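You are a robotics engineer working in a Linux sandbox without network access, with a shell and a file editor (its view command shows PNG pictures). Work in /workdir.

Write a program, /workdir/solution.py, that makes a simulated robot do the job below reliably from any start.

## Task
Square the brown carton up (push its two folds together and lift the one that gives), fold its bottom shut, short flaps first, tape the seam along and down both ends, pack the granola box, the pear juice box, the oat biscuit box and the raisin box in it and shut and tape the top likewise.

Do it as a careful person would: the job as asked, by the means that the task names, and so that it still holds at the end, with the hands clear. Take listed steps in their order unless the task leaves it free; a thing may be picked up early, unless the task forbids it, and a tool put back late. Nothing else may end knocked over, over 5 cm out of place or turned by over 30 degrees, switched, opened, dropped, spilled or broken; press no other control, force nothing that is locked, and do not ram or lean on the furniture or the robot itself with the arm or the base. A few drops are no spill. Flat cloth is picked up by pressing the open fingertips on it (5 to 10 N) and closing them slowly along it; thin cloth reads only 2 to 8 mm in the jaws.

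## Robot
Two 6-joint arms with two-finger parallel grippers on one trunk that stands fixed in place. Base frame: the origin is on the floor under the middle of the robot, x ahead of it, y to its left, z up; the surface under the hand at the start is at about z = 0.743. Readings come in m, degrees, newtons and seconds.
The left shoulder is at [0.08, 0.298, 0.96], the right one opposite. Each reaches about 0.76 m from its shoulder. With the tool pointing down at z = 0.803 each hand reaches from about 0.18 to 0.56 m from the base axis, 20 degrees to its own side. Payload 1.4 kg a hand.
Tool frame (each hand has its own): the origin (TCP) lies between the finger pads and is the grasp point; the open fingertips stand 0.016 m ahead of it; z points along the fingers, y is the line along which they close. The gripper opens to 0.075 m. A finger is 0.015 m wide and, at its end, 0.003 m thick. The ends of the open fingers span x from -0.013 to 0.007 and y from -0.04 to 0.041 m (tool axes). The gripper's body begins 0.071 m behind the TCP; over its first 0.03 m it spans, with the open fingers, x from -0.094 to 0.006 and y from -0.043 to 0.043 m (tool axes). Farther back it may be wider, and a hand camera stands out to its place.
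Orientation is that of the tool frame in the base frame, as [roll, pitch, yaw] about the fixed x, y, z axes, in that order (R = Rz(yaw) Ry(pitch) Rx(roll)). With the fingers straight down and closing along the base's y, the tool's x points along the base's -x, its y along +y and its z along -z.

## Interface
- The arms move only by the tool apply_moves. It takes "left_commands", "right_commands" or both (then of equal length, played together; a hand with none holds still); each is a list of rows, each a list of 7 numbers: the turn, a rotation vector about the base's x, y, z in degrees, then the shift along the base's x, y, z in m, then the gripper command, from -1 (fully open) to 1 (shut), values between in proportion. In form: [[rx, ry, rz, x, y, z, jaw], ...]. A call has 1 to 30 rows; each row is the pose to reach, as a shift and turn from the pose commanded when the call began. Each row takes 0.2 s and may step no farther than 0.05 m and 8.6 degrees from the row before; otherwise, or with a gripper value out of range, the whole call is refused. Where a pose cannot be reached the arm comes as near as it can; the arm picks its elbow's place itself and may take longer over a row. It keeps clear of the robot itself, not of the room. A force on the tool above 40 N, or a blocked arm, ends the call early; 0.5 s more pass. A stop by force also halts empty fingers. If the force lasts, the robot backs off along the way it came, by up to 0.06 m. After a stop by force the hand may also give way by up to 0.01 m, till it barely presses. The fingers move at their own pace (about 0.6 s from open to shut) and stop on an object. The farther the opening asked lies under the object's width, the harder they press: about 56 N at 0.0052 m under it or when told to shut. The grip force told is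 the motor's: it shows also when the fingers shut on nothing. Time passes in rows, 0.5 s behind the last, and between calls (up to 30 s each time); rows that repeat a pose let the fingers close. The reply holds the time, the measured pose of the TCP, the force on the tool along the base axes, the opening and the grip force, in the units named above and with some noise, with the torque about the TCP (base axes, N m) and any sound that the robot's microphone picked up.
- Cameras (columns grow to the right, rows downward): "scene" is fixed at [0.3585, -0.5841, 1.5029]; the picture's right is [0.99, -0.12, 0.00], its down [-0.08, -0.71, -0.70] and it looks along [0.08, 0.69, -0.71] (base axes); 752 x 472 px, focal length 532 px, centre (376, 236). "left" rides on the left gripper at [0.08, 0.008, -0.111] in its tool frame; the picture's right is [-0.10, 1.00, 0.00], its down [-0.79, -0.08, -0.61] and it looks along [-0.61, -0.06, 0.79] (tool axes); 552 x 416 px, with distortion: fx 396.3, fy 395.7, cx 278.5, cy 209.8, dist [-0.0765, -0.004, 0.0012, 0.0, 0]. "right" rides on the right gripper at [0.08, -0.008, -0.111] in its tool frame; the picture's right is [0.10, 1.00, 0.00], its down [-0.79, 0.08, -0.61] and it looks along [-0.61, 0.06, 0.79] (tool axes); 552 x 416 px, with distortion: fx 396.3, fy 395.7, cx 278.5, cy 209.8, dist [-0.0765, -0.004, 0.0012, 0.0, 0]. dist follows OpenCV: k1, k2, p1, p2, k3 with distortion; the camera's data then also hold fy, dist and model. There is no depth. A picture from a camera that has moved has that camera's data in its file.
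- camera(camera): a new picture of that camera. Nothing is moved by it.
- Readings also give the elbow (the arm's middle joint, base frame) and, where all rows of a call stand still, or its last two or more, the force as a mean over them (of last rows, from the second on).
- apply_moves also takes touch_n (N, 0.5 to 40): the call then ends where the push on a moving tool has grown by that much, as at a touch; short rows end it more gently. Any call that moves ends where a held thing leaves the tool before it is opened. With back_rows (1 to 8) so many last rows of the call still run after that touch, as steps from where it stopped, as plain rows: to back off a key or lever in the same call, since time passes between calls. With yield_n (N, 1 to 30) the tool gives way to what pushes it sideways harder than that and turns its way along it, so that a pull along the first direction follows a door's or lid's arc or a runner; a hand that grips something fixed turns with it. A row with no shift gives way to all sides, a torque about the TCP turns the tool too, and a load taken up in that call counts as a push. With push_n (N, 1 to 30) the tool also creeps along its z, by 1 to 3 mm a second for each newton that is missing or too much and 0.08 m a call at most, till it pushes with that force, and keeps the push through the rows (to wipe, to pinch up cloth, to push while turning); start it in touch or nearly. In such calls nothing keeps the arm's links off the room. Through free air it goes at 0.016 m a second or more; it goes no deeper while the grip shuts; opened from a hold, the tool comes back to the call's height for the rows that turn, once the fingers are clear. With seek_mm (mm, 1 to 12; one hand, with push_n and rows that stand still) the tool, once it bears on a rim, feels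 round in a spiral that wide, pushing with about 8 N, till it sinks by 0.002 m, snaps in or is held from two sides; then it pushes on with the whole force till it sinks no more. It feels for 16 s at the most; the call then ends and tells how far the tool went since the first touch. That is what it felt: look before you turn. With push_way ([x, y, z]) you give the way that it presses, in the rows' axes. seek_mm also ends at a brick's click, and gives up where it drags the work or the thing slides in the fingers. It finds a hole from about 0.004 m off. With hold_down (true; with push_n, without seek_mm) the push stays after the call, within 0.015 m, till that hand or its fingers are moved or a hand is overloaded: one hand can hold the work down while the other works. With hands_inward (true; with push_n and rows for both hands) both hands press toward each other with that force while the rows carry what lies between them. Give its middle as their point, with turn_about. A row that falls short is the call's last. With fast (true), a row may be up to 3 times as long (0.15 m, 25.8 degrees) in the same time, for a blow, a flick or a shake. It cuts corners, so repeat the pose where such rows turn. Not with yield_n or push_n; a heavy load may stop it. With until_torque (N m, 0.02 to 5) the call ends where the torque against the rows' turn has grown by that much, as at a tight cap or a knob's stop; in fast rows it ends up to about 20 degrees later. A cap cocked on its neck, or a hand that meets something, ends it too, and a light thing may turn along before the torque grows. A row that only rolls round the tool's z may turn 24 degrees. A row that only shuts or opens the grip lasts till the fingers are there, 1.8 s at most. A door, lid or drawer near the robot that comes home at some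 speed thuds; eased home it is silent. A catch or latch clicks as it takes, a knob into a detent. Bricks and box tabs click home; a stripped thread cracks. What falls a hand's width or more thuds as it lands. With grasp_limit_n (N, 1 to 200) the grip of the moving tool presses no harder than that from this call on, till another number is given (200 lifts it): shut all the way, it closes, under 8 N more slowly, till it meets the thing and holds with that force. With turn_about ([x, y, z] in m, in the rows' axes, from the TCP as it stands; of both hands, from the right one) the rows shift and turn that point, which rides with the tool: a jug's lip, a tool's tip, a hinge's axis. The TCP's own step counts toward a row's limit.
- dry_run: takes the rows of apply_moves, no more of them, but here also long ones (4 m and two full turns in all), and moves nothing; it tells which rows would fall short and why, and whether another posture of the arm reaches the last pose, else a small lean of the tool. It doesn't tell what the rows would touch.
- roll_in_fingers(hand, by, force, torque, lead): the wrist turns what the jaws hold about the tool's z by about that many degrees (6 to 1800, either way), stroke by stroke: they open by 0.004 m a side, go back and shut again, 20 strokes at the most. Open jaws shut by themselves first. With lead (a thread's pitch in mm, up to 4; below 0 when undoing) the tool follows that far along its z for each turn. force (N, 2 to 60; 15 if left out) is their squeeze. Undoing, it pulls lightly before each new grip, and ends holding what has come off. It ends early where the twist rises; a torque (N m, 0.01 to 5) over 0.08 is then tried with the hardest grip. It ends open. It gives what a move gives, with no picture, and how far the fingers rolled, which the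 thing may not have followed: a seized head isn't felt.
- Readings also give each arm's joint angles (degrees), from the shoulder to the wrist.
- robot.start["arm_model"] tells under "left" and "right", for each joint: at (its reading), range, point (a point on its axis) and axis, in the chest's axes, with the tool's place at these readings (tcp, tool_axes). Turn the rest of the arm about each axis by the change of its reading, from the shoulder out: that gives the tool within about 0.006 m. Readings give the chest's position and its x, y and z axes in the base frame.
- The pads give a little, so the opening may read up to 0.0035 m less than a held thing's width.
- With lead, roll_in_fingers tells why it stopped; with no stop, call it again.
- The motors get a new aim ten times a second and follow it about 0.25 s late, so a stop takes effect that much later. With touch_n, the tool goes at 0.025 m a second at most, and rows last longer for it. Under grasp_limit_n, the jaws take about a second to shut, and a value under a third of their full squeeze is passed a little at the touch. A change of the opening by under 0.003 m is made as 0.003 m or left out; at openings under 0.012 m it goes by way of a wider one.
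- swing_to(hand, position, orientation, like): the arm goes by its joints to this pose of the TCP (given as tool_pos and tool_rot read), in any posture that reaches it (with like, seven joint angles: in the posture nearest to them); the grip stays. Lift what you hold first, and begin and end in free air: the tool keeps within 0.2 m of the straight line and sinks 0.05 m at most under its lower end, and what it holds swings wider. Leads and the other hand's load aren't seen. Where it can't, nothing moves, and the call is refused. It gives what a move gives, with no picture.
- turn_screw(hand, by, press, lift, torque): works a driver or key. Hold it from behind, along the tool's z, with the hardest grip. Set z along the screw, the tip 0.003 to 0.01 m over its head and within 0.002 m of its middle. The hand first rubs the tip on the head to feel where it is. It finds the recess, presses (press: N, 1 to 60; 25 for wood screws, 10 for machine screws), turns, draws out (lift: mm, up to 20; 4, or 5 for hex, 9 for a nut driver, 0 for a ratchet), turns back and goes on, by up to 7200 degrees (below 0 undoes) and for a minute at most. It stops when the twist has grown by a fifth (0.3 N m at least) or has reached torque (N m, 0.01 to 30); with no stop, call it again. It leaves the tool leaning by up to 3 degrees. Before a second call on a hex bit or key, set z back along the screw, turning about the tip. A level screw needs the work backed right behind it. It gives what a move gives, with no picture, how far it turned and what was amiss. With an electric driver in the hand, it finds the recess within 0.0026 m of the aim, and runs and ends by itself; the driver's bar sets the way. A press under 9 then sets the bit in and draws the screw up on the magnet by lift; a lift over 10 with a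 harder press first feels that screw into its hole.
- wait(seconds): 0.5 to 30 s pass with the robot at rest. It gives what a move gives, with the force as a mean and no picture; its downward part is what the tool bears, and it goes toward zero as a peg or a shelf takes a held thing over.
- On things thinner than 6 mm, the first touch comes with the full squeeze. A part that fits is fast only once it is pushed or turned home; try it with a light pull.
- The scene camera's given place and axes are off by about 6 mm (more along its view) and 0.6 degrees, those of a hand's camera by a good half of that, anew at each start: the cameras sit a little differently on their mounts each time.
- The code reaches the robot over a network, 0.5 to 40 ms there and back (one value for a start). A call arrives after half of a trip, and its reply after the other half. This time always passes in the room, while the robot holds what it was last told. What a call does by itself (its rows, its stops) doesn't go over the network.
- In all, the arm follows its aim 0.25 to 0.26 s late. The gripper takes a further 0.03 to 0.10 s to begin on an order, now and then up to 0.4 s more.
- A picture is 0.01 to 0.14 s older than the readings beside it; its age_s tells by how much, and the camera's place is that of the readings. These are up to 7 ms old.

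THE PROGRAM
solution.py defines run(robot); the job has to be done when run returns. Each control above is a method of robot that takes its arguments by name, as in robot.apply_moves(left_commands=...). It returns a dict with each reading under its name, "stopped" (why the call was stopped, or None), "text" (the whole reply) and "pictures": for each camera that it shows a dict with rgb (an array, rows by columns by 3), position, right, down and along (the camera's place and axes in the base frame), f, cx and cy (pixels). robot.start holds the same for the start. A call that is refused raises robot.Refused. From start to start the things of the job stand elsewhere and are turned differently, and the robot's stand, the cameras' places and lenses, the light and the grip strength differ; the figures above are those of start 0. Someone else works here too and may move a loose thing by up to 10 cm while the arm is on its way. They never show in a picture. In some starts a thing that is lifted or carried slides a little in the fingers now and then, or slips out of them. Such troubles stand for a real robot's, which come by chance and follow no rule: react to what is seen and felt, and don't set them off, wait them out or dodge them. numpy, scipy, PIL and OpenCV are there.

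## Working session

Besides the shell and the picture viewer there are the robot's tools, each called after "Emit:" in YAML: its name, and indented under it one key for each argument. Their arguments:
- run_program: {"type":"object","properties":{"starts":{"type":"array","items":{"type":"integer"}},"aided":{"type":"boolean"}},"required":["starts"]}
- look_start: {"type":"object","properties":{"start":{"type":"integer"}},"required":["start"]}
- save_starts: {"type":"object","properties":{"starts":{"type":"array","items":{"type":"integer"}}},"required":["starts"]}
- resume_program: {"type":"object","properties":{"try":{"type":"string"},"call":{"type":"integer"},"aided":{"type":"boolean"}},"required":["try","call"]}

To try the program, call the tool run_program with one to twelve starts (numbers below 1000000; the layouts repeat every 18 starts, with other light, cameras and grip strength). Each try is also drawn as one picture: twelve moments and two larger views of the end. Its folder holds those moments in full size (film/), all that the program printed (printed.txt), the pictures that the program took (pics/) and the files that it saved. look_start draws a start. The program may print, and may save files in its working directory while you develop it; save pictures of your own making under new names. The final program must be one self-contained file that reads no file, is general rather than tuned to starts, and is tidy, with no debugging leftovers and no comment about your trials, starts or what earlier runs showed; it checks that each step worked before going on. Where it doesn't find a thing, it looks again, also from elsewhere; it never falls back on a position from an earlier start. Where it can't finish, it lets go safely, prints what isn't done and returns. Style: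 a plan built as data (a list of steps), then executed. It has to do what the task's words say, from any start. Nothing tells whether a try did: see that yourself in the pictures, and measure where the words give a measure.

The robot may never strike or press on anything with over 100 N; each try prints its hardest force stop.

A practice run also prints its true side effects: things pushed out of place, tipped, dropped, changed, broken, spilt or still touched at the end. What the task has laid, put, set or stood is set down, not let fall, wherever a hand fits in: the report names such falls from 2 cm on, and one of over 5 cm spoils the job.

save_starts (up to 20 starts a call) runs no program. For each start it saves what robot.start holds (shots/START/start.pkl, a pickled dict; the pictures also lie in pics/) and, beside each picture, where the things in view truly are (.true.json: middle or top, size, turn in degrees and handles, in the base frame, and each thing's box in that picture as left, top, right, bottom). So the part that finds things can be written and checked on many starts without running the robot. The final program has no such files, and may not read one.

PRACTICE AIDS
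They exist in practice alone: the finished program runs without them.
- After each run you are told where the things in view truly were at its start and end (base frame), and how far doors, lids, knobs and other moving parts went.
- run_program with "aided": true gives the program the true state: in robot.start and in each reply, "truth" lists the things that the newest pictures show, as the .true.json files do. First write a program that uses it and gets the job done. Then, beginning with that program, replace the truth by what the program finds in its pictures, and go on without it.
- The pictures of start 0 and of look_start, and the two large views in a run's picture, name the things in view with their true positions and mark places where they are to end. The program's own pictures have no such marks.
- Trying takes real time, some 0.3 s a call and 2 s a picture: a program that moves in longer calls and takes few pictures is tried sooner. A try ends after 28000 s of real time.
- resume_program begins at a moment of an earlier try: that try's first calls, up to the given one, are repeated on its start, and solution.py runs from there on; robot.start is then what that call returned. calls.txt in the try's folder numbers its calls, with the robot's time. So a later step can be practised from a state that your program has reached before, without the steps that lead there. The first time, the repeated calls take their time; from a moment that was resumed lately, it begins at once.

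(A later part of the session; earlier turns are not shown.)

```bash
cd /workdir && cat lg.sh && cat sum.py && head -c 9000 runs/098_start13/out.txt
```

```text
#!/bin/bash
# lg.sh run_start : compact log
cut -c1-210 runs/${1/_/_start}/out.txt | sed 's/  */ /g; s/ felt \[/ f[/; s/ trim \[/ t[/; s/ moved \[/ m[/; s/ miss \[/ [/g; s/^ roll (/ (/; s/\[ /[/g; s/\. / /g; s/\.\]/]/g; s/the force on the tool passed.*/FORCE/'
import sys,glob,re
# sum.py [runNo] : one paragraph per start
n=sys.argv[1] if len(sys.argv)>1 else sorted(glob.glob('runs/*'))[-1][5:8]
for d in sorted(glob.glob('runs/%s*'%n),key=lambda d:int(d.split('start')[1])):
    o=[]
    try: L=open(d+'/out.txt').read().split('\n')
    except OSError: print(d,'no out.txt'); continue
    for l in L:
        if l.startswith('== mark rec'): pass
        elif l.startswith('== mark'): w=l.split(); o.append('%s@%.0f'%(w[2],float(w[3])))
        elif '!!' in l:
            if re.sub(r"heard: |snap|rip|[\[\]', ]",'',l.split(' ',6)[6]): o.append('{%s}'%l.strip()[3:150].replace('apply_moves ',''))
        elif l and not l.startswith(' ') and '| z ' not in l: o.append('<%s>'%l.split(': ',1)[-1][:110])
        elif 'no give' in l: o.append('nogive')
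    print(d[5:],' '.join(o),'\n')
== mark survey 22.7 cpu 13
gran 1,0,-0 | pear 3,3,0 | oat  2,0,0 | rais 2,3,-0 | tape 5,2,1 | z -1 [-0.3  0.2  0.2  3.5  0.   0.1] [ 0.5  0.2  0.5  1.2  1.9 -2.9]
   peek#18 t=23 | err [-0. -0. -3.] 0 wall 2.0 
  > choose_station (0.46 -0.25 -20) -> (0.45 -0.20 0) spare 0.015 
  > pick_up granola box (0.32 0.08 310) off 0.000 dip 90
   locate granola box 13 0.94 25
   spot True gran -0,-1,-0 | z -1
   locate granola box 13 0.86 32
   spot True gran 1,-0,1 | z -1
  > put_down (0.40 0.31 2)
  > pick_up oat biscuit box (0.46 0.03 11) off 0.015 dip 80
   locate oat biscuit box 7 0.88 27
   spot True oat  1,1,1 | z -1
   locate oat biscuit box 7 0.93 18
   spot True oat  1,-3,-0 | z -1
  > put_down (0.55 0.37 8)
  > plan_shift (0.46 -0.25 -20) -> (0.45 -0.20 0)
      lag [-1.  9. -0.] [22. 11.  0.]
      lag [ 2.  1. -0.] [9. 3. 0.]
      lag [ 2.  0. -0.] [2. 2. 0.]
   see#29 t=112 [ 0.448 -0.199] yaw -0 skew -88 n0 f0 l0 r0 sup 0.80/103 | err [-0. -1. -3.] -0 wall 2.0 
     landed #31 l [ -1. 221.   2.] F [ 4. -7. -7.] | r [  -3. -232.    5.] F [ 2.  2. -6.] span 453 true [0. 1. 8.] 0 2.0
     closed #33 l [ -2. 218.   4.] F [-0. -7. -7.] | r [   1. -184.    9.] F [ 0.  6. -0.] span 402 true [-1. 18.  8.] -0 2.0
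     pressed #35 l [ -3. 212.   8.] F [ -2. -26.  -4.] | r [  -3. -175.   16.] F [-0. 26.  2.] span 387 true [-2. 20. 11.] -0 4.1
     raised #37 l [ 34. 240.   1.] F [ -0. -16.  -8.] | r [  19. -238.   45.] F [-15.  29.  33.] span 480 true [-7. 34.  8.] -12 2.0
      no give at 30
     pressed #39 l [ 13. 222.   6.] F [ -2. -31.  -5.] | r [ -11. -183.   14.] F [ 1. 31.  2.] span 405 true [-27.  24.   9.] -12 2.0
     raised #41 l [ 28. 238.   0.] F [  1. -16.  -9.] | r [  20. -237.   45.] F [-15.  29.  32.] span 477 true [-25.  34.   8.] -15 2.0
      no give at 33
     pressed #43 l [ 10. 224.   7.] F [ -1. -36.  -7.] | r [ -15. -181.   25.] F [ 1. 35.  1.] span 407 true [-39.  29.  13.] -14 2.0
     raised #45 l [ 26. 237.  -0.] F [  1. -15.  -8.] | r [  19. -237.   45.] F [-15.  29.  32.] span 476 true [-35.  33.   8.] -17 2.0
      no give at 36
square the carton up: the carton does not give
== mark fail1 153.7 cpu 20
   see#48 t=164 [ 0.414 -0.165] yaw -17 skew -88 n0 f0 l0 r0 sup 0.76/83 | err [ 1.  0. -3.] 0 wall 2.0 
== mark rec1 164.3 cpu 20
  > choose_station (0.41 -0.17 -17) -> (0.41 -0.17 -17) spare 0.016 
  > pick_up raisin box (0.37 0.20 85) off 0.000 dip 90
   locate raisin box 7 0.93 11
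   spot True rais -1,1,0 | z -1
   locate raisin box 7 0.9 14
   spot True rais 1,-1,-0 | z -1
   !! 177.2 apply_moves ["stopped in row 12 (left hand): the force on the tool changed by as much as was asked; the commanded pose now lies on the row's line, as far along as the tool got"]
square the carton up: the arms have stopped: stopped in row 12 (left hand): the force on the tool changed by as much as was asked; the commanded pose now lies on the row's line, as far along as the tool got
== mark fail2 178.7 cpu 21
   see#55 t=193 [ 0.413 -0.165] yaw -17 skew -88 n0 f0 l0 r0 sup 0.78/95 | err [-0.  1. -3.] -0 wall 2.0 
== mark rec2 193.3 cpu 21
  > choose_station (0.41 -0.16 -17) -> (0.41 -0.16 -17) spare 0.016 
  > pick_up raisin box (0.37 0.20 85) off 0.000 dip 90
   locate raisin box 7 0.97 23
   spot True rais 0,1,0 | z -1
   locate raisin box 7 0.91 29
   spot True rais 1,-0,-0 | z -1
  > put_down (0.40 0.21 -15)
     landed #61 l [ -4. 217.   3.] F [ 4. -3. -4.] | r [  -4. -229.    6.] F [  3.   5. -12.] span 446 true [ 0. -0.  8.] 0 2.0
     closed #63 l [ -5. 214.   4.] F [-0. -8. -8.] | r [  -8. -188.    9.] F [ 0.  7. -0.] span 403 true [ 0. 14.  8.] 0 2.0
     pressed #65 l [ -8. 205.   7.] F [ -2. -27.  -5.] | r [  -4. -181.   21.] F [ 0. 28. -2.] span 386 true [ 1. 15. 14.] 1 2.0
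     raised #67 l [-10. 213.   4.] F [  0. -10.  -7.] | r [  12. -174.   95.] F [-1. 11. -0.] span 398 true [ 7. 21. 52.] 3 2.0
      no give at 30
     pressed #69 l [-22. 200.   6.] F [  0. -31.  -5.] | r [  15. -179.   36.] F [-2. 29.  0.] span 382 true [-0. 15. 23.] 8 12.0
     raised #71 l [-38. 203.   2.] F [ 4. -9. -7.] | r [  31. -154.  108.] F [-2.  8. -5.] span 378 true [-1. 26. 59.] 12 39.6
   see#74 t=279 [ 0.461 -0.003] yaw -14 skew -0 n-2 f-1 l0 r-1 sup 0.65/142 | err [ 1.  3. -2.] 0 wall 89.7 
== mark square 279.2 cpu 22
  > choose_station (0.46 -0.00 -14) -> (0.46 -0.00 -14) spare 0.039 
  > pinch_flap right at [ 87.  60. 114.] z [-0.19  0.5  -0.84] x [-0.11 -0.87 -0.49]
   see#77 t=304 [ 0.416 -0.06 ] yaw 6 skew -10 n2 f-1 l-2 r-0 sup 0.56/139 | err [ 3. -0. -3.] -0 wall 78.7 
== mark stand 303.8 cpu 23
  > choose_station (0.42 -0.06 6) -> (0.42 -0.06 6) spare 0.015 
  > pinch_flap right at [-10. 122. 120.] z [ 0.5  -0.   -0.87] x [-0.87  0.   -0.5 ]
   peek#79 t=318 | err [-12.   2.  -5.] -5 wall 84.8 fb=-3 lb=48
       [] l at [-192.  538.  147.] miss [-3. -1.  1.] F [-0.1  0.1 -4.7] | r at [-20.  70.  43.] miss [2. 1. 4.] F [-1.9 -3.   3.7]
   see#82 t=327 [ 0.427 -0.059] yaw 12 skew -5 n1 f-0 l24 r-0 sup 0.55/131 | err [ 2.  0. -3.] 1 wall 84.6 lb=24
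  > choose_station (0.43 -0.06 12) -> (0.43 -0.06 12) spare 0.021 
  > pinch_flap right at [ -10. -122.  120.] z [ 0.34  0.   -0.94] x [-0.94 -0.   -0.34]
   peek#84 t=342 | err [ 8.  2. -3.] -3 wall 87.0 lb=24 rb=49
       [] l at [-127.  551.  148.] miss [-2. -2. -1.] F [-0.3  0.2 -3.5] | r at [ -4. -67.  42.] miss [-1. -1.  1.] F [-0.2  1.4  2. ]
   see#87 t=351 [ 0.42  -0.061] yaw 15 skew -3 n1 f-2 l24 r24 sup 0.52/120 | err [ 1.  0. -3.] 1 wall 87.3 lb=24 rb=25
  > choose_station (0.42 -0.06 15) -> (0.43 -0.06 0) spare 0.024 
  > pinch_flap left at [-86. -11. 123.] z [-0.01 -0.5  -0.87] x [-0.01  0.87 -0.5 ]
   peek#89 t=362 | err [ 3.  0. -3.] 1 wall 88.2 lb=24 rb=25
   see#92 t=370 [ 0.43  -0.056] yaw -0 skew -2 n0 f-1 l25 r25 sup 0.57/128 | err [ 3.  3. -3.] 0 wall 88.2 lb=24 rb=25
   peek#94 t=376 | err [ 3.  3. -3.] 0 wall 88.2 lb=24 rb=25
   peek#96 t=380 | err [-6.  4. -2.] 0 wall 88.3 bt=6 ft=-4 lb=107 rb=107
       [] l at [-50.  80.  -7.] miss [ 7. -0.  9.] F [ 0.5  0.9 -6.9] | r at [-50. -71. -11.] miss [4. 2. 5.] F [-1.1 -2.9 -4.8]
   peek#99 t=389 | err [-10.   4.  -6.] 1 wall 87.9 fb=59 lb=101 rb=98
   see#102 t=398 [ 0.437 -0.055] yaw -2 skew -2 n29 f0 l89 r82 sup 0.54/124 | err [ 6.  3. -3.] 0 wall 88.1 fb=30 ft=2 lb=88 rb=82
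== mark shorts 397.9 cpu 28
  > choose_station (0.44 -0.06 -2) -> (0.43 -0.15 46) spare 0.017 
  > plan_shift (0.44 -0.06 -2) -> (0.43 -0.15 46)
      lag [ 2. -4. -0.] [ 2. -2.  0.]
      lag [ 0. -1.  0.] [-0.  1.  0.]
   see#105 t=421 [ 0.435 -0.145] yaw 46 skew -2 n31 f-1 l87 r82 sup 0.62/141 | err [ 4.  2. -3.] -0 wall 88.1 fb=30 lb=88 rb=82
   peek#107 t=432 | err [-0. -2. -3.] -1 wall 87.6 bt=2 fb=38 lb=89 rb=83
       [40.6  4.  61.8] l at [87. -4. -5.] miss [-2.  0. -2.] F [-3.5 -0.6 -0.9] | r at [-43.   2.  55.] miss [1. 0. 5.] F [ 8.5 -0.5 -8.7]
   peek#109 t=433 | err [ 1. -0. -3.] -1 wall 87.7 fb=50 lb=89 rb=85
       [52.1  4.  50.8] l at [87. -3. -5.] miss [-4.  1. -3.] F [-2.2 -0.3 -0.7] | r at [-32.   1.  44.] miss [ 8. -1.  7.] F [ 4.  -0.5 -6.4]
   peek#111 t=435 | err [ 2.  0. -3.] -1 wall 87.7 fb=57 lb=89 rb=86
       [58.4  4.4 46. ] l at [89. -3. -6.] miss [-3.  1. -3.] F [-1.6 -0.7 -0.6] | r at [-30.  -1.  34.] miss [14. -3. 13.] F [-0.  -0.1 -5. ]
   peek#114 t=440 | err [ 2.  1. -3.] -1 wall 87.7 fb=90 ft=4 lb=90 rb=90
       [] l at [111.  -5.  10.] miss [ 3. -0. -8.] F [0.4 2.  0.6] | r at [-22.   2.  -4.] miss [-1. -0. -5.] F [  2.3  -0.3 -11.9]
   see#117 t=448 [ 0.433 -0.147] yaw 46 skew -2 n50 f-2 l87 r86 sup 0.64/146 | err [ 4.  1. -3.] -0 wall 87.8 fb=49 ft=2 lb=89 rb=86
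  > choose_station (0.43 -0.15 46) -> (0.43 -0.15 46) spare 0.020 
  > pinch_flap left at [ 87.  15. 123.] z [-0.   -0.77 -0.64] x [ 0.    0.64 -0.77]
   peek#119 t=462 | err [ 6. 14. -9.] 4 wall 89.7 bb=44 fb=47 lb=87 rb=87
       [] l at [36. 16. 51.] miss [-9. -4. 14.] F [0.7 1.3 2.7] | r at [-389.  -17.  131.] miss [-0.  1.  0.] F [-0.1  0.5 -0.1]
   see#122 t=470 [ 0.436 -0.148] yaw 45 skew -1 n47 f22 l87 r88 sup 0.64/139 | err [ 3.  3. -3.] 0 wall 89.8 bb=22 fb=47 lb=87 rb=87
   peek#124 t=482 | err [ 4.  4. -3.] 0 wall 89.8 bb=22 fb=65 lb=88 rb=88
       [65.8  4.  58.4] l at [89.  1. -5.] miss [-7.  3. -2.] F [-1.7 -0.8 -0.9] | r at [-22.   0.  28.] miss [ 1. -1. -6.] F [ 4.5 -0.1 -6.6]
   peek#126 t=487 | err [ 5.  1. -2.] 0 wall 89.7 bb=22 fb=90 ft=-3 lb=90 rb=90
       [] l at [77. -5. 73.] miss [-0. -0.  0.] F [-0.9 -1.2 -1.3] | r at [-21.   1.  -3.] miss [-2.  3. -5.] F [  3.6  -0.8 -12.8]
   peek#128 t=488 | err [ 5.  1. -2.] 0 wall 89.7 bb=36 fb=90 ft=-3 lb=90 rb=90
       [34.4  4.  68.5] l at [52. -2. 56.] miss [-3.  2. -1.] F [-4.4 -2.1 -3.4] | r at [-20.   2.  -2.] miss [-0.  3. -4.] F [  6.6  -1.  -11.9]
   peek#130 t=490 | err [ 5.  1. -2.] 0 wall 89.7 bb=43 fb=90 ft=-3 lb=90 rb=90
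       [39.8  4.7 66.4] l at [47. -2. 52.] miss [5. 2. 4.] F [-5.4 -4.  -4.4] | r at [-20.   1.  -2.] miss [-1.  3. -4.] F [  5.5
```

```bash
cd /workdir && cat src/h_square.py
```

```text
# ---------------------------------------------------------------- squaring the carton and turning it

FOLDING_PLACE, TAPING_PLACE = (0.43, -0.06, 0), (0.43, -0.15, 46)      # x, y and yaw that suit the arms
PADDLE = vec(0.006, 0, 0.012)      # the narrow side of the shut fingertips
RUN_UP = 0.035                     # how far the right hand comes, pushing the carton up to the left one at the last
OUT_OF_SQUARE = 24                 # as much skew as the short flaps take out when they are folded


def at_folds(flat, wall, force=0.0, gap=0.0):
    """Aims at both folds of a carton that lay flat, once its right wall has risen by an angle."""
    R = Rz(flat.yaw)
    left = flat.place + R @ vec(0, 0.207, 0)
    right = flat.place + R @ vec(0, -0.037 - gap - 0.17 * cos(wall), 0.17 * sin(wall))
    push = unit(left - right) * force
    paddle = R @ Rx(max(-25, 8 - 0.35 * wall)) @ Ry(-0.15 * wall) @ slant(0.2 * max(0, wall - 60) - 75, 90)
    wrist_roll = inverse('right', right - paddle @ PADDLE, paddle)[0][5]
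    paddle = paddle @ Rz(np.clip(Q_MAX[5] - 11 - wrist_roll, -0.3 * wall, 0))
    return {'left': Aim(left, R @ slant(-65, 42, -70), -push * LEVEL - 7 * UP),
            'right': Aim(right - 0.006 * UP * min(1, wall / 8), paddle, push - 4 * UP * (wall == 0), PADDLE)}


def spring_open(robot, stages):
    """Push the folds together and lift the right one until the carton gives."""
    def span():
        return norm(robot.place('left') - robot.place('right'))

    robot.follow(stages(*((0, force) for force in np.linspace(0, 8, 14))), step=0.004)
    folds_report('closed')
    at_first = span()
    if at_first < 0.38:
        raise Failed('the fingertips miss the folds')
    for lift, force in ((8, 30), (12, 33), (16, 36)):
        robot.follow(stages(*((lift, force - less) for less in (20, 10, 5, 2, 0))), step=0.01, rest=3)
        folds_report('pressed')
        robot.follow(stages((lift + 4, force - 4), (lift + 8, force - 10), (lift + 14, 15), (36, 10)), step=0.012)
        folds_report('raised')
        if span() < 0.33:
            raise Failed('a fingertip slips off its fold')
        if span() < at_first - 0.009:
            return
        print('      no give at', force)
        robot.follow(stages((20, 10), (0, 8)), step=0.012)
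    raise Failed('the carton does not give')


def raise_walls(bench, flat):
    """Bring the lying carton's short walls upright, with the left fingertip as a stop at its lower fold."""
    robot, leftward = bench.robot, flat.R[:, 1]
    begin = 0 if bench.carton.flat else max(0, 80 + bench.carton.skew)
    rise = land_on_table(bench, at_folds(flat, begin, gap=RUN_UP))
    folds_report('landed')

    def stages(*schedule):
        return [{hand: aim.shifted(rise[hand] * (hand == 'left' or wall == 0), aim.force)
                 for hand, aim in at_folds(flat, wall, force).items()} for wall, force in schedule]

    if begin < 25:
        spring_open(robot, stages)
    else:
        robot.follow(stages((begin, 3)), step=0.005)
    bench.carton = replace(flat.moved(0.085 * leftward), skew=10.0)
    robot.follow(stages(*((wall, 10 - 0.06 * wall) for wall in np.linspace(max(begin, 42), 100, 7))), step=0.012)
    robot.move(left=[robot.aim('left').shifted(away * leftward + up * UP) for away, up in ((0.02, 0.01), (0.05, 0.07), (0.15, 0.18))])


def set_creases(bench, flat):
    """Push the right wall well past upright and hold it there, so that it springs back to square."""
    robot, leftward = bench.robot, flat.R[:, 1]

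    def paddle(wall, slide=0.025, force=ZERO):
        return replace(at_folds(flat.moved(slide * leftward), wall)['right'], force=force)

    robot.move(right=[paddle(105 + 35 * k ** 1.2, 0.04 * k - 0.015, -7 * UP) for k in np.linspace(0, 1, 5)], step=0.012, rest=25)
    bench.carton = replace(flat.moved(0.15 * leftward), skew=0.0)
    robot.move(right=[paddle(wall) for wall in np.linspace(135, 70, 5)], step=0.01)
    robot.move(right=robot.aim('right').shifted(0.03 * UP - 0.05 * leftward))


def flattened(carton):
    """Where a lying carton would be if it fell flat and were pushed a little to the left."""
    return replace(carton.moved((0.012 - WIDTH / 2 * (1 + sin(carton.skew))) * carton.R[:, 1]), skew=FOLDED_FLAT)


def room_to_square(bench, carton):
    flat, leftward = flattened(carton), carton.R[:, 1]
    tube = replace(flat.moved(0.15 * leftward), skew=0.0)
    stages = [at_folds(flat, 0, gap=RUN_UP), *(at_folds(flat, wall) for wall in (0, 50, 100, 140))]
    spare = min(*(bench.robot.comfort(hand, [(stage[hand].shifted(-0.01 * UP), bench.surroundings()[1:]) for stage in stages], 0.0)[0]
                  for hand in SIDE), bench.free_round(flat.moved(0.09 * leftward), on_table=False), bench.free_round(tube))
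    return spare if spare < 0 else min(spare, max(room_to_stand(bench, tube), 0.002))


def square_up(bench):
    if bench.carton.flat:
        bring_carton(bench, (0.45, -0.2, 0), room_to_square)
    if bench.carton.skew < -OUT_OF_SQUARE:
        flat = flattened(bench.carton)
        raise_walls(bench, flat)
        set_creases(bench, flat)
        bench.look((0.02, 6, 6, 2), [replace(bench.carton, skew=skew) for skew in (0.0, -15.0)] + [flat])
    if bench.carton.skew < -OUT_OF_SQUARE:
        raise Failed('the carton springs back')


def pinch_flap(bench, hand, before, pinch):
    robot = bench.robot
    robot.travel(bench.obstacles(), 0.05, **{OTHER[hand]: bench.resting(OTHER[hand]), hand: before})
    robot.settle(hand)
    robot.move(step=0.015, **{hand: pinch})
    robot.grip(**{hand: 0.0})
    if not 0.001 < robot.opening(hand) < 0.01:
        robot.grip(**{hand: 0.05})
        raise Failed('the flap is not between the fingers')


def on_far_flap(carton, hand, pitch, out=0.0):
    """A hand's aim for pinching the far long flap; its fingers are pitched as if the carton were."""
    side = SIDE[hand]
    return Aim(carton.at(WIDTH / 2, -0.06 * side, HEIGHT / 2 + FLAP - 0.022 + out),
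               Rz(carton.yaw) @ Ry(pitch) @ Rx(30 * side) @ Rz(90 * side), point=ZERO)


def raising(hand, lying, standing):
    """A hand's aims for standing the carton up: before the pinch, along the arc, down, and after it."""
    start, end, z = on_far_flap(lying, hand, 103), on_far_flap(standing, hand, 169), lying.place[2]
    aims = [on_far_flap(lying, hand, 110, 0.05).shifted(0.008 * UP)]
    for k in np.linspace(0, 1, 9):
        p = (start.p + (end.p - 0.027 * standing.R[:, 0] - start.p) * k * k) * LEVEL
        aims.append(replace(start.toward(end, k), p=p + (z + (end.p[2] - z) * sin(70 * k) + (start.p[2] - z) * cos(70 * k)) * UP))
    return aims + [end.shifted(-0.007 * standing.R[:, 0]),
                   on_far_flap(standing, hand, 160).shifted(standing.R @ vec(-0.027, 0.05 * SIDE[hand], 0.06))]


def plan_raising(bench, lying):
    """The room to spare, the hand that stands the carton up, and where: as near as may be to where it is folded."""
    nearest, best = replace(lying.moved(-0.03 * direction(lying.yaw)), tip=0.0), (-1.0, None, None)
    for share, (hand, x, y) in itertools.product((1, 0.5, 0), (('right', 0.41, -0.07), ('left', 0.38, 0.01))):
        standing = nearest.toward(replace(nearest, place=vec(x, y, bench.z), yaw=0.0), share, share)
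        other = bench.robot.arms[OTHER[hand]].solve(bench.resting(OTHER[hand]))
        stages = [(aim, bench.surroundings(), other) for aim in raising(hand, lying, standing)[::2]]
        spare = min(bench.free_round(standing), bench.free_round(replace(lying.toward(standing, 0.4, 0.4), tip=lying.tip)) + 0.005,
                    bench.robot.comfort(hand, stages, 0.05)[0])
        best = max(best, (spare, hand, standing), key=lambda option: option[0])
        if spare > 0.016:
            break
    return best


def room_to_stand(bench, lying):
    return plan_raising(bench, lying)[0]


def stand_up(bench):
    """Lift the lying carton by its upper flap until it stands with that end up."""
    robot = bench.robot
    if bench.carton.tip:
        bring_carton(bench, (bench.carton.place[0], -0.07, 0), room_to_stand)
        _, hand, standing = plan_raising(bench, bench.carton)
        before, pinch, *arc, down, after = raising(hand, bench.carton, standing)
        pinch_flap(bench, hand, before, pinch)
        robot.relax(hand)
        bench.carton = standing
        robot.move(turn=5, step=0.02, rest=0, **{hand: arc})
        robot.move(step=0.008, rest=2, **{hand: down})
        robot.grip(**{hand: 0.05})
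        robot.move(**{hand: after})
        bench.look()
    if bench.carton.tip:
        raise Failed('the carton still lies on its side')
```

```bash
cd /workdir && cat src/y_plan.py src/m_station.py; cat dev/harness.py | head -120; cat dev/p.py
```

```text
# ---------------------------------------------------------------- the plan

ATTEMPTS = 8


def back_off(bench, hand):
    """Draw a hand out of whatever it is at, always toward more room."""
    robot = bench.robot
    obstacles = bench.surroundings(*bench.held) + (bench.carton.blocks(solid=False) if bench.carton else [])
    aims = [robot.aim(hand).shifted(ZERO)]
    ways = unit(vec(*combinations((-1, 0, 1), (-1, 0, 1), (0.1, 1))))
    for _ in range(8):
        options = aims[-1].shifted(0.025 * ways)
        spare = robot.comfort(hand, [(options, obstacles, robot.arms[OTHER[hand]].q)])
        best = np.argmax(spare + 0.01 * ways @ (UP - options.R[:, 2]) - (robot.arms[hand].joints(options)[1] < 0))
        if robot.arms[hand].joints(options[best])[1] < 0:
            break
        aims.append(options[best])
        if spare[best] > 0.055:
            break
    robot.relax(hand)
    robot.move(step=0.012, **{hand: aims})


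def recover(bench):
    """After a mishap: draw back, put down what is still held, and find what has moved."""
    robot, carton = bench.robot, bench.carton
    over_opening = carton and carton.based and not carton.tip and carton.footprint().distance(robot.place('left')) < 0.03
    for hand, arm in robot.arms.items():
        if not arm.weight and 0.001 < robot.opening(hand) < 0.045:
            robot.grip(**{hand: robot.opening(hand) + 0.03})
        back_off(bench, hand)
    for name, (hand, grasp) in list(bench.held.items()):
        if robot.opening(hand) > 0.015:
            put_down(bench, hand, grasp, bench.things[name])
        else:
            let_go(bench, name)
            if not bench.search(name) and name in BOXES and over_opening:
                note_packed(bench, name)
    if carton:
        unsure = [name for name, angle in carton.flaps.items() if angle < 75 and not carton.tip]
        bench.look(guesses=[carton, carton.sprung()], flaps=unsure)


def look_round(bench):
    bench.survey()


def clear_hands(bench):
    robot = bench.robot
    for name, (hand, _) in list(bench.held.items()):
        lower(robot, hand, robot.aim(hand).shifted((bench.z + 0.02 - robot.aim(hand).tcp[2]) * UP))
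        let_go(bench, name)
        back_off(bench, hand)
    robot.travel(bench.obstacles(), FULL_OPENING, **{hand: bench.resting(hand) for hand in SIDE})


PLAN = [('look the table over', look_round),
        ('square the carton up', square_up),
        ('stand it up, bottom uppermost', stand_up),
        ('fold the short bottom flaps', fold_short_flaps),
        ('fold the long bottom flaps', fold_long_flaps),
        ('tape the bottom', tape_seam),
        ('turn the carton over', turn_over),
        *(('pack a box', pack_a_box) for _ in BOXES),
        ('fold the short top flaps', fold_short_flaps),
        ('fold the long top flaps', fold_long_flaps),
        ('tape the top', tape_seam),
        ('put the tape gun back', put_gun_back),
        ('draw the hands clear', clear_hands)]


def works(bench, what, action):
    try:
        action(bench)
    except (Failed, ValueError, bench.robot.api.Refused) as mishap:
        print(f'{what}: {mishap}')
        return False
    return True


def carry_out(bench, what, action):
    for _ in range(ATTEMPTS):
        if works(bench, what, action):
            return True
        if not any(works(bench, 'recover', recover) for _ in range(3)):
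            break
    return False


def run(robot):
    bench = Bench(robot)
    for i, step in enumerate(PLAN):
        if not carry_out(bench, *step):
            works(bench, *PLAN[-1])
            print('Not done:', '; '.join(what for what, _ in PLAN[i:-1]))
            return


# ---------------------------------------------------------------- making room for a piece of work

SEARCHED = (-5, 4.1), (-5, 6.1), (-3, 3.1)         # how many steps in x, y and yaw a station may lie from the usual one


def choose_station(bench, usual, room_for, stuck, step=1.0):
    """Where a piece of work is best done, and a test for whether a box hinders it there.

    usual is the (x, y, yaw) that suits the arms; room_for(bench, carton) gives the room that the work has to spare;
    stuck names the boxes for which there is no other place.
    """
    carton, bare = bench.carton, bench.imagined(*(bench.things[name] for name in stuck))

    def hinders(station, spare, box, *others):
        gaps = [distance_to(box.blocks(), carton.toward(station, k, k).outline() + 0.02 * UP).min() for k in np.linspace(0, 1, 5)]
        return (min(gaps) < min(0.02, gaps[0] - 0.002)
                or room_for(bench.imagined(box, *others), station) < min(0.8 * spare, 0.012))

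    options = [(0.08 + math.hypot(x, y) + (abs(turn) + turn ** 2 / 10) / 400,
                replace(carton, place=vec(usual[0] + x, usual[1] + y, bench.z), yaw=usual[2] + turn))
               for x, y, turn in vec(*combinations(*(np.arange(*span, step) for span in SEARCHED))) * (0.03, 0.04, 10)]
    least, best = math.inf, None
    for cost, station in [(0.0, carton)] + sorted(options, key=lambda option: option[0]):
        if cost > least or (free := bare.free_round(station) + 0.01 * (station is carton)) < 0.012:
            continue
        spare = room_for(bare, station)
        cost += 2500 * max(0.0, 0.018 - spare) ** 2 + 10 * max(0.0, 0.02 - free)
        if spare > 0 and cost < least:
            test = functools.partial(hinders, station, spare)
            cost += 100 * max(0.0, HOLDABLE - two_tip_hold(bare, [station], 90)[0]) * (station is not carton)
            cost += sum(0.4 if box.name in stuck else 0.07 for box in filter(test, bench.loose_boxes()))
            if cost < least:
                least, best = cost, (station, test)
    if least > 0.7 and step == 1:
        return choose_station(bench, usual, room_for, stuck, 0.5)
    if best is None:
        raise Failed('there is no place on the table for this work')
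    return best


def clear_station(bench, usual, room_for, stuck=()):
    """Choose where to do a piece of work, and clear away the boxes that hinder it there.

    Boxes on the right go at once, while the carton is flat: later it would shut them off from the left hand.
    """
    def harmless(box):
        return box.name in stuck or not hinders(box, *staying)

    def also_on_the_left(box):
        return box.place[1] > 0.07 and not hinders(box, *staying)

    (station, hinders), staying = choose_station(bench, usual, room_for, stuck), []
    for name in [box.name for box in sorted(bench.loose_boxes(), key=hinders)]:
        wishes = [also_on_the_left] * bench.carton.flat + [harmless]
        if not any(suits(bench.things[name]) or move_box(bench, name, suits) for suits in wishes):
            return clear_station(bench, usual, room_for, (*stuck, name))
        staying.append(bench.things[name])
    return station


def bring_carton(bench, usual, room_for):
    """Bring the carton to where a piece of work can be done."""
    station = clear_station(bench, usual, room_for)
    for shifts in itertools.count():
        near = miss_between(bench.carton, station) < 0.03
        if room_for(bench, bench.carton) > (0.0 if near or shifts > 3 else 0.012) and (near or shifts):
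            return
        if shifts > 4:
            raise Failed('the carton does not get to where there is room')
        (carry_by_flap if bench.carton.shears else shift_carton)(bench, station)

# ---- experiment harness
import os as _os, pickle as _pk, io as _io, contextlib as _cl, traceback as _tb, time as _time, zlib as _zl
np.set_printoptions(precision=3, suppress=True, linewidth=170)
def freeze(x):
    if isinstance(x,dict): return {k:freeze(v) for k,v in x.items() if k not in ('api','pictures') and not callable(v)}
    if isinstance(x,(list,tuple)): return type(x)(freeze(v) for v in x)
    if type(x).__name__ in ('Bench','Robot','Arm','Aim','Eyes','Thing','Carton','Block','View','Fit','Grasp'): return {'__c':type(x).__name__,**freeze({k:v for k,v in vars(x).items() if k not in ('tones','free')})}
    return x
def thaw(x):
    if isinstance(x,(list,tuple)): return type(x)(thaw(v) for v in x)
    if not isinstance(x,dict): return x
    d={k:thaw(v) for k,v in x.items() if k!='__c'}
    if '__c' not in x: return d
    o=object.__new__(globals()[x['__c']]); vars(o).update(d); return o
class Spy:
    """logs calls, keeps truth"""
    def __init__(s,api):
        s.api=api; s.Refused=api.Refused; s.start=api.start; s.T={}; s.fresh={}; s.now={}; s.log=[]; s.bot=None; s.verbose=False; s.pics=[]; s.looks=[]; s.fake=type(api).__name__=='Fake'
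        if 'left_tool_pos' not in s.start: s.start=api.wait(seconds=0.5)
        s.note(s.start); s.t=s.start['time_s']
    def note(s,r):
        s.fresh={x['name']:x for x in r.get('truth') or []}; s.T.update(s.fresh)
    def camera(s,**k):
        r=s.api.camera(**k); s.note(r); s.now.update(s.fresh); s.pics.append([k['camera'],s.t,dict(s.fresh)]); return r
    def __getattr__(s,n):
        def f(**k):
            r=getattr(s.api,n)(**k); s.t=r.get('time_s',s.t); s.now={}
            ex=[l for l in r['text'].split('\n') if not l.startswith(('left_','right_','chest','time_s','left joints','right joints','stops so far'))]
            if ex and 'heard: rip' not in ex[0]: print('   !! %.1f'%s.t,n,ex)
            if n=='apply_moves' and s.verbose and not s.fake:
                for h in SIDE:
                    if h+'_commands' in k:
                        a=s.bot.arms[h]; s.bot.reply=r; p=s.bot.place(h)
                        print('  t=%.1f'%s.t,h[0],p,'err',((p-a.aim.p)*1000).round(),'F',np.round(r[h+'_wrist_force']),'op',r[h+'_opening'])
            return r
        return f
def mark(B,name):
    a=B.robot.api; a.log.append((name,a.t,_pk.dumps((freeze(B),a.T)))); print('== mark',name,a.t,'cpu %.0f'%(_time.process_time()-_T0))
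def truth_of(T,c):
    """true centre (xy), yaw, skew near the believed carton c"""
    g=lambda n:T.get('brown carton'+n); P=lambda n:vec(*g(n)['centre']); o={}
    for a,b in (('',' back wall'),(' left wall',' right wall')):
        if g(a) and g(b): o['p']=(P(a)+P(b))/2
    for n in (' left wall',' right wall'):
        if g(n) and 'now' in g(n): o['wall']=g(n)['now']
    if g(' back wall') and 'wall' not in o: o['wall']=180-g(' back wall')['now']
    for n in (' front top flap',' back top flap',' front bottom flap',' back bottom flap'):
        if g(n) and 'axis' in g(n): o['yaw']=c.yaw+wrap(heading(vec(*g(n)['axis']))-90-c.yaw,180)
    if 'p' not in o and 'yaw' in o:
        for n in (' left wall',' right wall'):
            if g(n): d=direction(o['yaw']+90); o['p']=P(n)-d*np.sign((P(n)-c.centre)@d)*0.12
    return o
def flaps_of(T): return ' '.join('%s=%g'%(''.join(w[0] for w in n.split()[2:4]),round(t['now'])) for n,t in sorted(T.items()) if 'now' in t and abs(t['now'])>1.5 and 'flap' in n)
def report(B,fit=None):
    a=B.robot.api; c=B.carton; o=truth_of(a.now,c)
    print('   %s#%d t=%.0f'%('see' if fit else 'peek',len(a.pics),a.t),*((c.place[:2],'yaw %.0f skew %.0f'%(c.yaw,c.skew),' '.join('%s%.0f'%(k[0],v) for k,v in c.flaps.items()),'sup %.2f/%d'%(fit.support,fit.evidence)) if fit else ()),
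          '| err',((c.centre-o['p'])*1000).round() if 'p' in o else '?','%.0f'%(c.yaw-o['yaw']) if 'yaw' in o else '?','wall',o.get('wall'),flaps_of(a.now))
def peek(B,*cams):
    if B.robot.api.fake: return
    for c in cams or ('scene',): B.view(c)
    report(B)
_view=Bench.view
def _v(B,camera):
    v=_view(B,camera); a=B.robot.api; a.pics[-1].append(dict(op=B.robot.opening(camera) if camera in SIDE else 0,balls=v.balls,white=B.eyes.white[camera].copy(),error=v.error_from(B.eyes.faults[camera]),faults=B.eyes.faults[camera],read=v.read,carton=freeze(B.carton),things=freeze(B.things))); return v
Bench.view=_v
_glance=Bench.glance
def _g(B,*a,**k):
    api=B.robot.api
    if api.fake: return [],Fit(0,np.zeros((3,6)),1,100)
    api.looks.append((len(api.pics),freeze((B.carton,a,k)))); fit=None
    try: views,fit=_glance(B,*a,**k)
    finally: report(B,fit)
    return views,fit
Bench.glance=_g
def errs_of(B,only=None):
    T=B.robot.api.T; o=[]
    for n,t in B.things.items():
        if only and n!=only: continue
        x=T.get({GUN:'red tape gun'}.get(n,n))
        if x: o.append('%s %.0f,%.0f,%.0f'%(n[:4],*(t.place-vec(*x['centre']))[:2]*1000,wrap(t.yaw-x['yaw'],180 if 'box' in n else 360)))
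    return ' | '.join(o)+''.join(' | z %.0f'%((B.z-x['foot_top_z'][0])*1000) for n,x in T.items() if 'pear' in n)
def run(api):
    global _T0; _T0=_time.process_time()
    spy=Spy(api); B=Bench(spy); f=_io.StringIO(); done=None
    if 'STATE' in globals():
        done,blob=STATE; S,T=_pk.loads(_zl.decompress(blob)); spy.T={**T,**spy.T}; old=thaw(S)
        for h in SIDE: vars(B.robot.arms[h]).update(vars(old.robot.arms[h]))
        vars(old).setdefault('last_seen',old.carton); del old.robot; vars(old).pop('stations',0); vars(B).update(vars(old))
    spy.bot=B.robot; globals()['_B']=B
    if spy.fake: api.prepare(B)
    with _cl.redirect_stdout(f):
        try: main(B,done)
        except Exception: print(''.join([l[:170]+'\n' for l in _tb.format_exc().splitlines() if l.strip(' ~^')][-7:]))
        mark(B,'end')
    if spy.fake: print(f.getvalue()[-int(_os.environ.get('V',1500)):] if 'V' in _os.environ or 'Error' in f.getvalue() or 'Failed' in f.getvalue() else 'kinematics ok, cpu %.0f'%(_time.process_time()-_T0)); return
    open('out.txt','w').write(f.getvalue()); _pk.dump(spy.log,open('log.pkl','wb')); _pk.dump((spy.pics,spy.looks),open('pics.pkl','wb'))
NAMES='survey square stand shorts longs tape flip pack1 pack2 pack3 pack4 shorts2 longs2 tape2 home clear'.split()
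def main(B,done):
    for n,step in list(zip(NAMES,PLAN))[NAMES.index(done)+1 if done in NAMES else 0:]:
        if not carry_out(B,*step): print('GAVE UP (Failed) at',n); break
        mark(B,n)
        if n=='survey': print(errs_of(B),*[a.offsets.round(1) for a in B.robot.arms.values()]); report(B)
        if n==globals().get('UNTIL'): break

def roller_report(r,m,miss):
    B=r.bench; a=B.robot.api
    if a.fake: return
    if m[2]%90==0: B.view('left'); B.view('scene')
    R=B.carton.R; o=truth_of(a.now,B.carton); mm=lambda v:(v@R*1000).round().astype(int); g=a.now.get('red tape gun'); p,Rr=forward('right',B.robot.posture('right'))
    print('   roll',m,'miss',mm(miss),'felt',mm(r.felt),'trim',mm(r.trim),'moved',mm(o['p']-B.carton.centre) if 'p' in o else '','%.0f'%(o.get('yaw',np.nan)-B.carton.yaw),
          'gun',mm(vec(*g['centre'])-p-Rr@TAPING.in_tool(vec(0,0,.029))) if g else '',' '.join(x for x in flaps_of(a.now).split() if x[-3:]!='=90'),B.robot.heard[getattr(r,'n',0):].replace('heard:','')); r.n=len(B.robot.heard)
def felt(r,h):
    a=r.arms[h]; q=inverse(h,*r.reading(h))[0]; lag=inverse(h,a.command.p,a.command.R)[0]-q
    J=np.array([lean_for(h,q,e,a.aim.point) for e in np.eye(3)]).T
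    return np.linalg.lstsq(J/friction(q)[:,None],lag/friction(q),rcond=None)[0]
def tips(B,*x):
    c=B.carton; o=truth_of(B.robot.api.now,c); p0=o.get('p',c.centre); r=B.robot
    if not r.api.fake: print('      ',np.round(x,1),' | '.join('%s at %s miss %s F %s'%(h[0],(((r.place(h)-p0)@c.R-UP*HEIGHT/2)*1000).round(),((r.place(h)-r.aim(h).p)@c.R*1000).round(),(felt(r,h)@c.R).round(1)) for h in SIDE))
```

```bash
cd /workdir && cat pv.py && cat dev/p.py | head -60; sed -n 120,200p dev/harness.py; python3 pv.py 098_13 2 1 34-37
```

```text
import sys,glob
from PIL import Image,ImageDraw
# pv.py run_start cols scale i j k-l ... : pictures by their #number in out.txt
d=glob.glob('runs/%s'%sys.argv[1].replace('_','_start'))[0]; F=sorted(glob.glob(d+'/pics/*png'),key=lambda f:int(f.split('/')[-1].split('_')[0]))
import pickle; F=F[len(F)-len(pickle.load(open(d+'/pics.pkl','rb'))[0]):]
I=[i for a in sys.argv[4:] for i in range(int(a.split('-')[0]),int(a.split('-')[-1])+1)]; c=int(sys.argv[2]); s=float(sys.argv[3]); w,h=int(552*s),int(416*s)
M=Image.new('RGB',(w*c,h*-(-len(I)//c)))
for k,i in enumerate(I):
    im=Image.open(F[i-1]).convert('RGB')
    if im.width>552: im=im.crop((63,0,689,472))
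    im=im.resize((w,h),Image.LANCZOS).point(lambda x:255*(x/255)**.8); ImageDraw.Draw(im).text((2,2),'#%d %s'%(i,F[i-1].split('/')[-1]),fill='cyan'); M.paste(im,(k%c*w,k//c*h))
M.save('v/a.png')

def folds_report(what):
    B=_B; r=B.robot; c=B.carton
    if r.api.fake: return
    B.view('scene'); B.view('left'); T=r.api.now; R=Rz(c.yaw); f=T.get('brown carton'); o=truth_of(T,c)
    print('    ',what,'#%d'%len(r.api.pics),' | '.join('%s %s F %s'%(h[0],((r.place(h)-c.place)@R*1000).round(),(felt(r,h)@R).round()) for h in SIDE),'span %.0f'%(1000*norm(r.place('left')-r.place('right'))),
          'true',((o['p']-c.place)@R*1000).round() if 'p' in o else '?','%.0f'%(o.get('yaw',np.nan)-c.yaw),o.get('wall'))
def packed_report(B):
    T=B.robot.api.now
    print('     packed:',*['%s %s yaw %.0f tilt %s |'%(n[:4],((vec(*T[n]['centre'])-B.carton.centre)@B.carton.R*1000).round(),wrap(T[n]['yaw']-B.carton.yaw-90,180),T[n].get('tilt')) for n in B.packed if n in T])

def traced(name,say,after=False):
    f=globals()[name]
    def g(*a,**k):
        if not after: print('  >',name,say(*a))
        r=f(*a,**k)
        if after: print('  >',name,say(r,*a))
        return r
    globals()[name]=g
_at=lambda t:'(%.2f %.2f %.0f)'%(*t.place[:2],t.yaw)
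_gr=lambda g:'off %.3f dip %.0f'%(g.p[0],np.degrees(np.arcsin(-g.R[2,2])))
traced('choose_station',lambda r,B,u,f,s,*_:'%s -> %s spare %.3f %s'%(_at(B.carton),_at(r[0]),f(B.imagined(),r[0]),s or ''),True)
traced('plan_shift',lambda r,B,g:'%s -> %s'%(_at(B.carton),_at(r[1][-1])),True)
traced('drag',lambda B,b,h,a,*r:'%s %s -> %s %s z %s nx %.2f'%(b.name,_at(B.things[b.name]),_at(b),h,a.R[:,2].round(2),a.R[2,0]))
traced('pick_up',lambda B,h,n,g:'%s %s %s'%(n,_at(B.things[n]),_gr(g)))
traced('pinch_flap',lambda B,h,b,p:'%s at %s z %s x %s'%(h,((p.p-B.carton.centre)@B.carton.R*1000).round(),(p.R[:,2]@B.carton.R).round(2),(p.R[:,0]@B.carton.R).round(2)))
traced('put_down',lambda B,h,g,t:_at(t))
_recover=recover
def recover(B):
    a=B.robot.api; k=sum(n.startswith('fail') for n,*_ in a.log)+1
    mark(B,'fail%d'%k); _recover(B); mark(B,'rec%d'%k)
```

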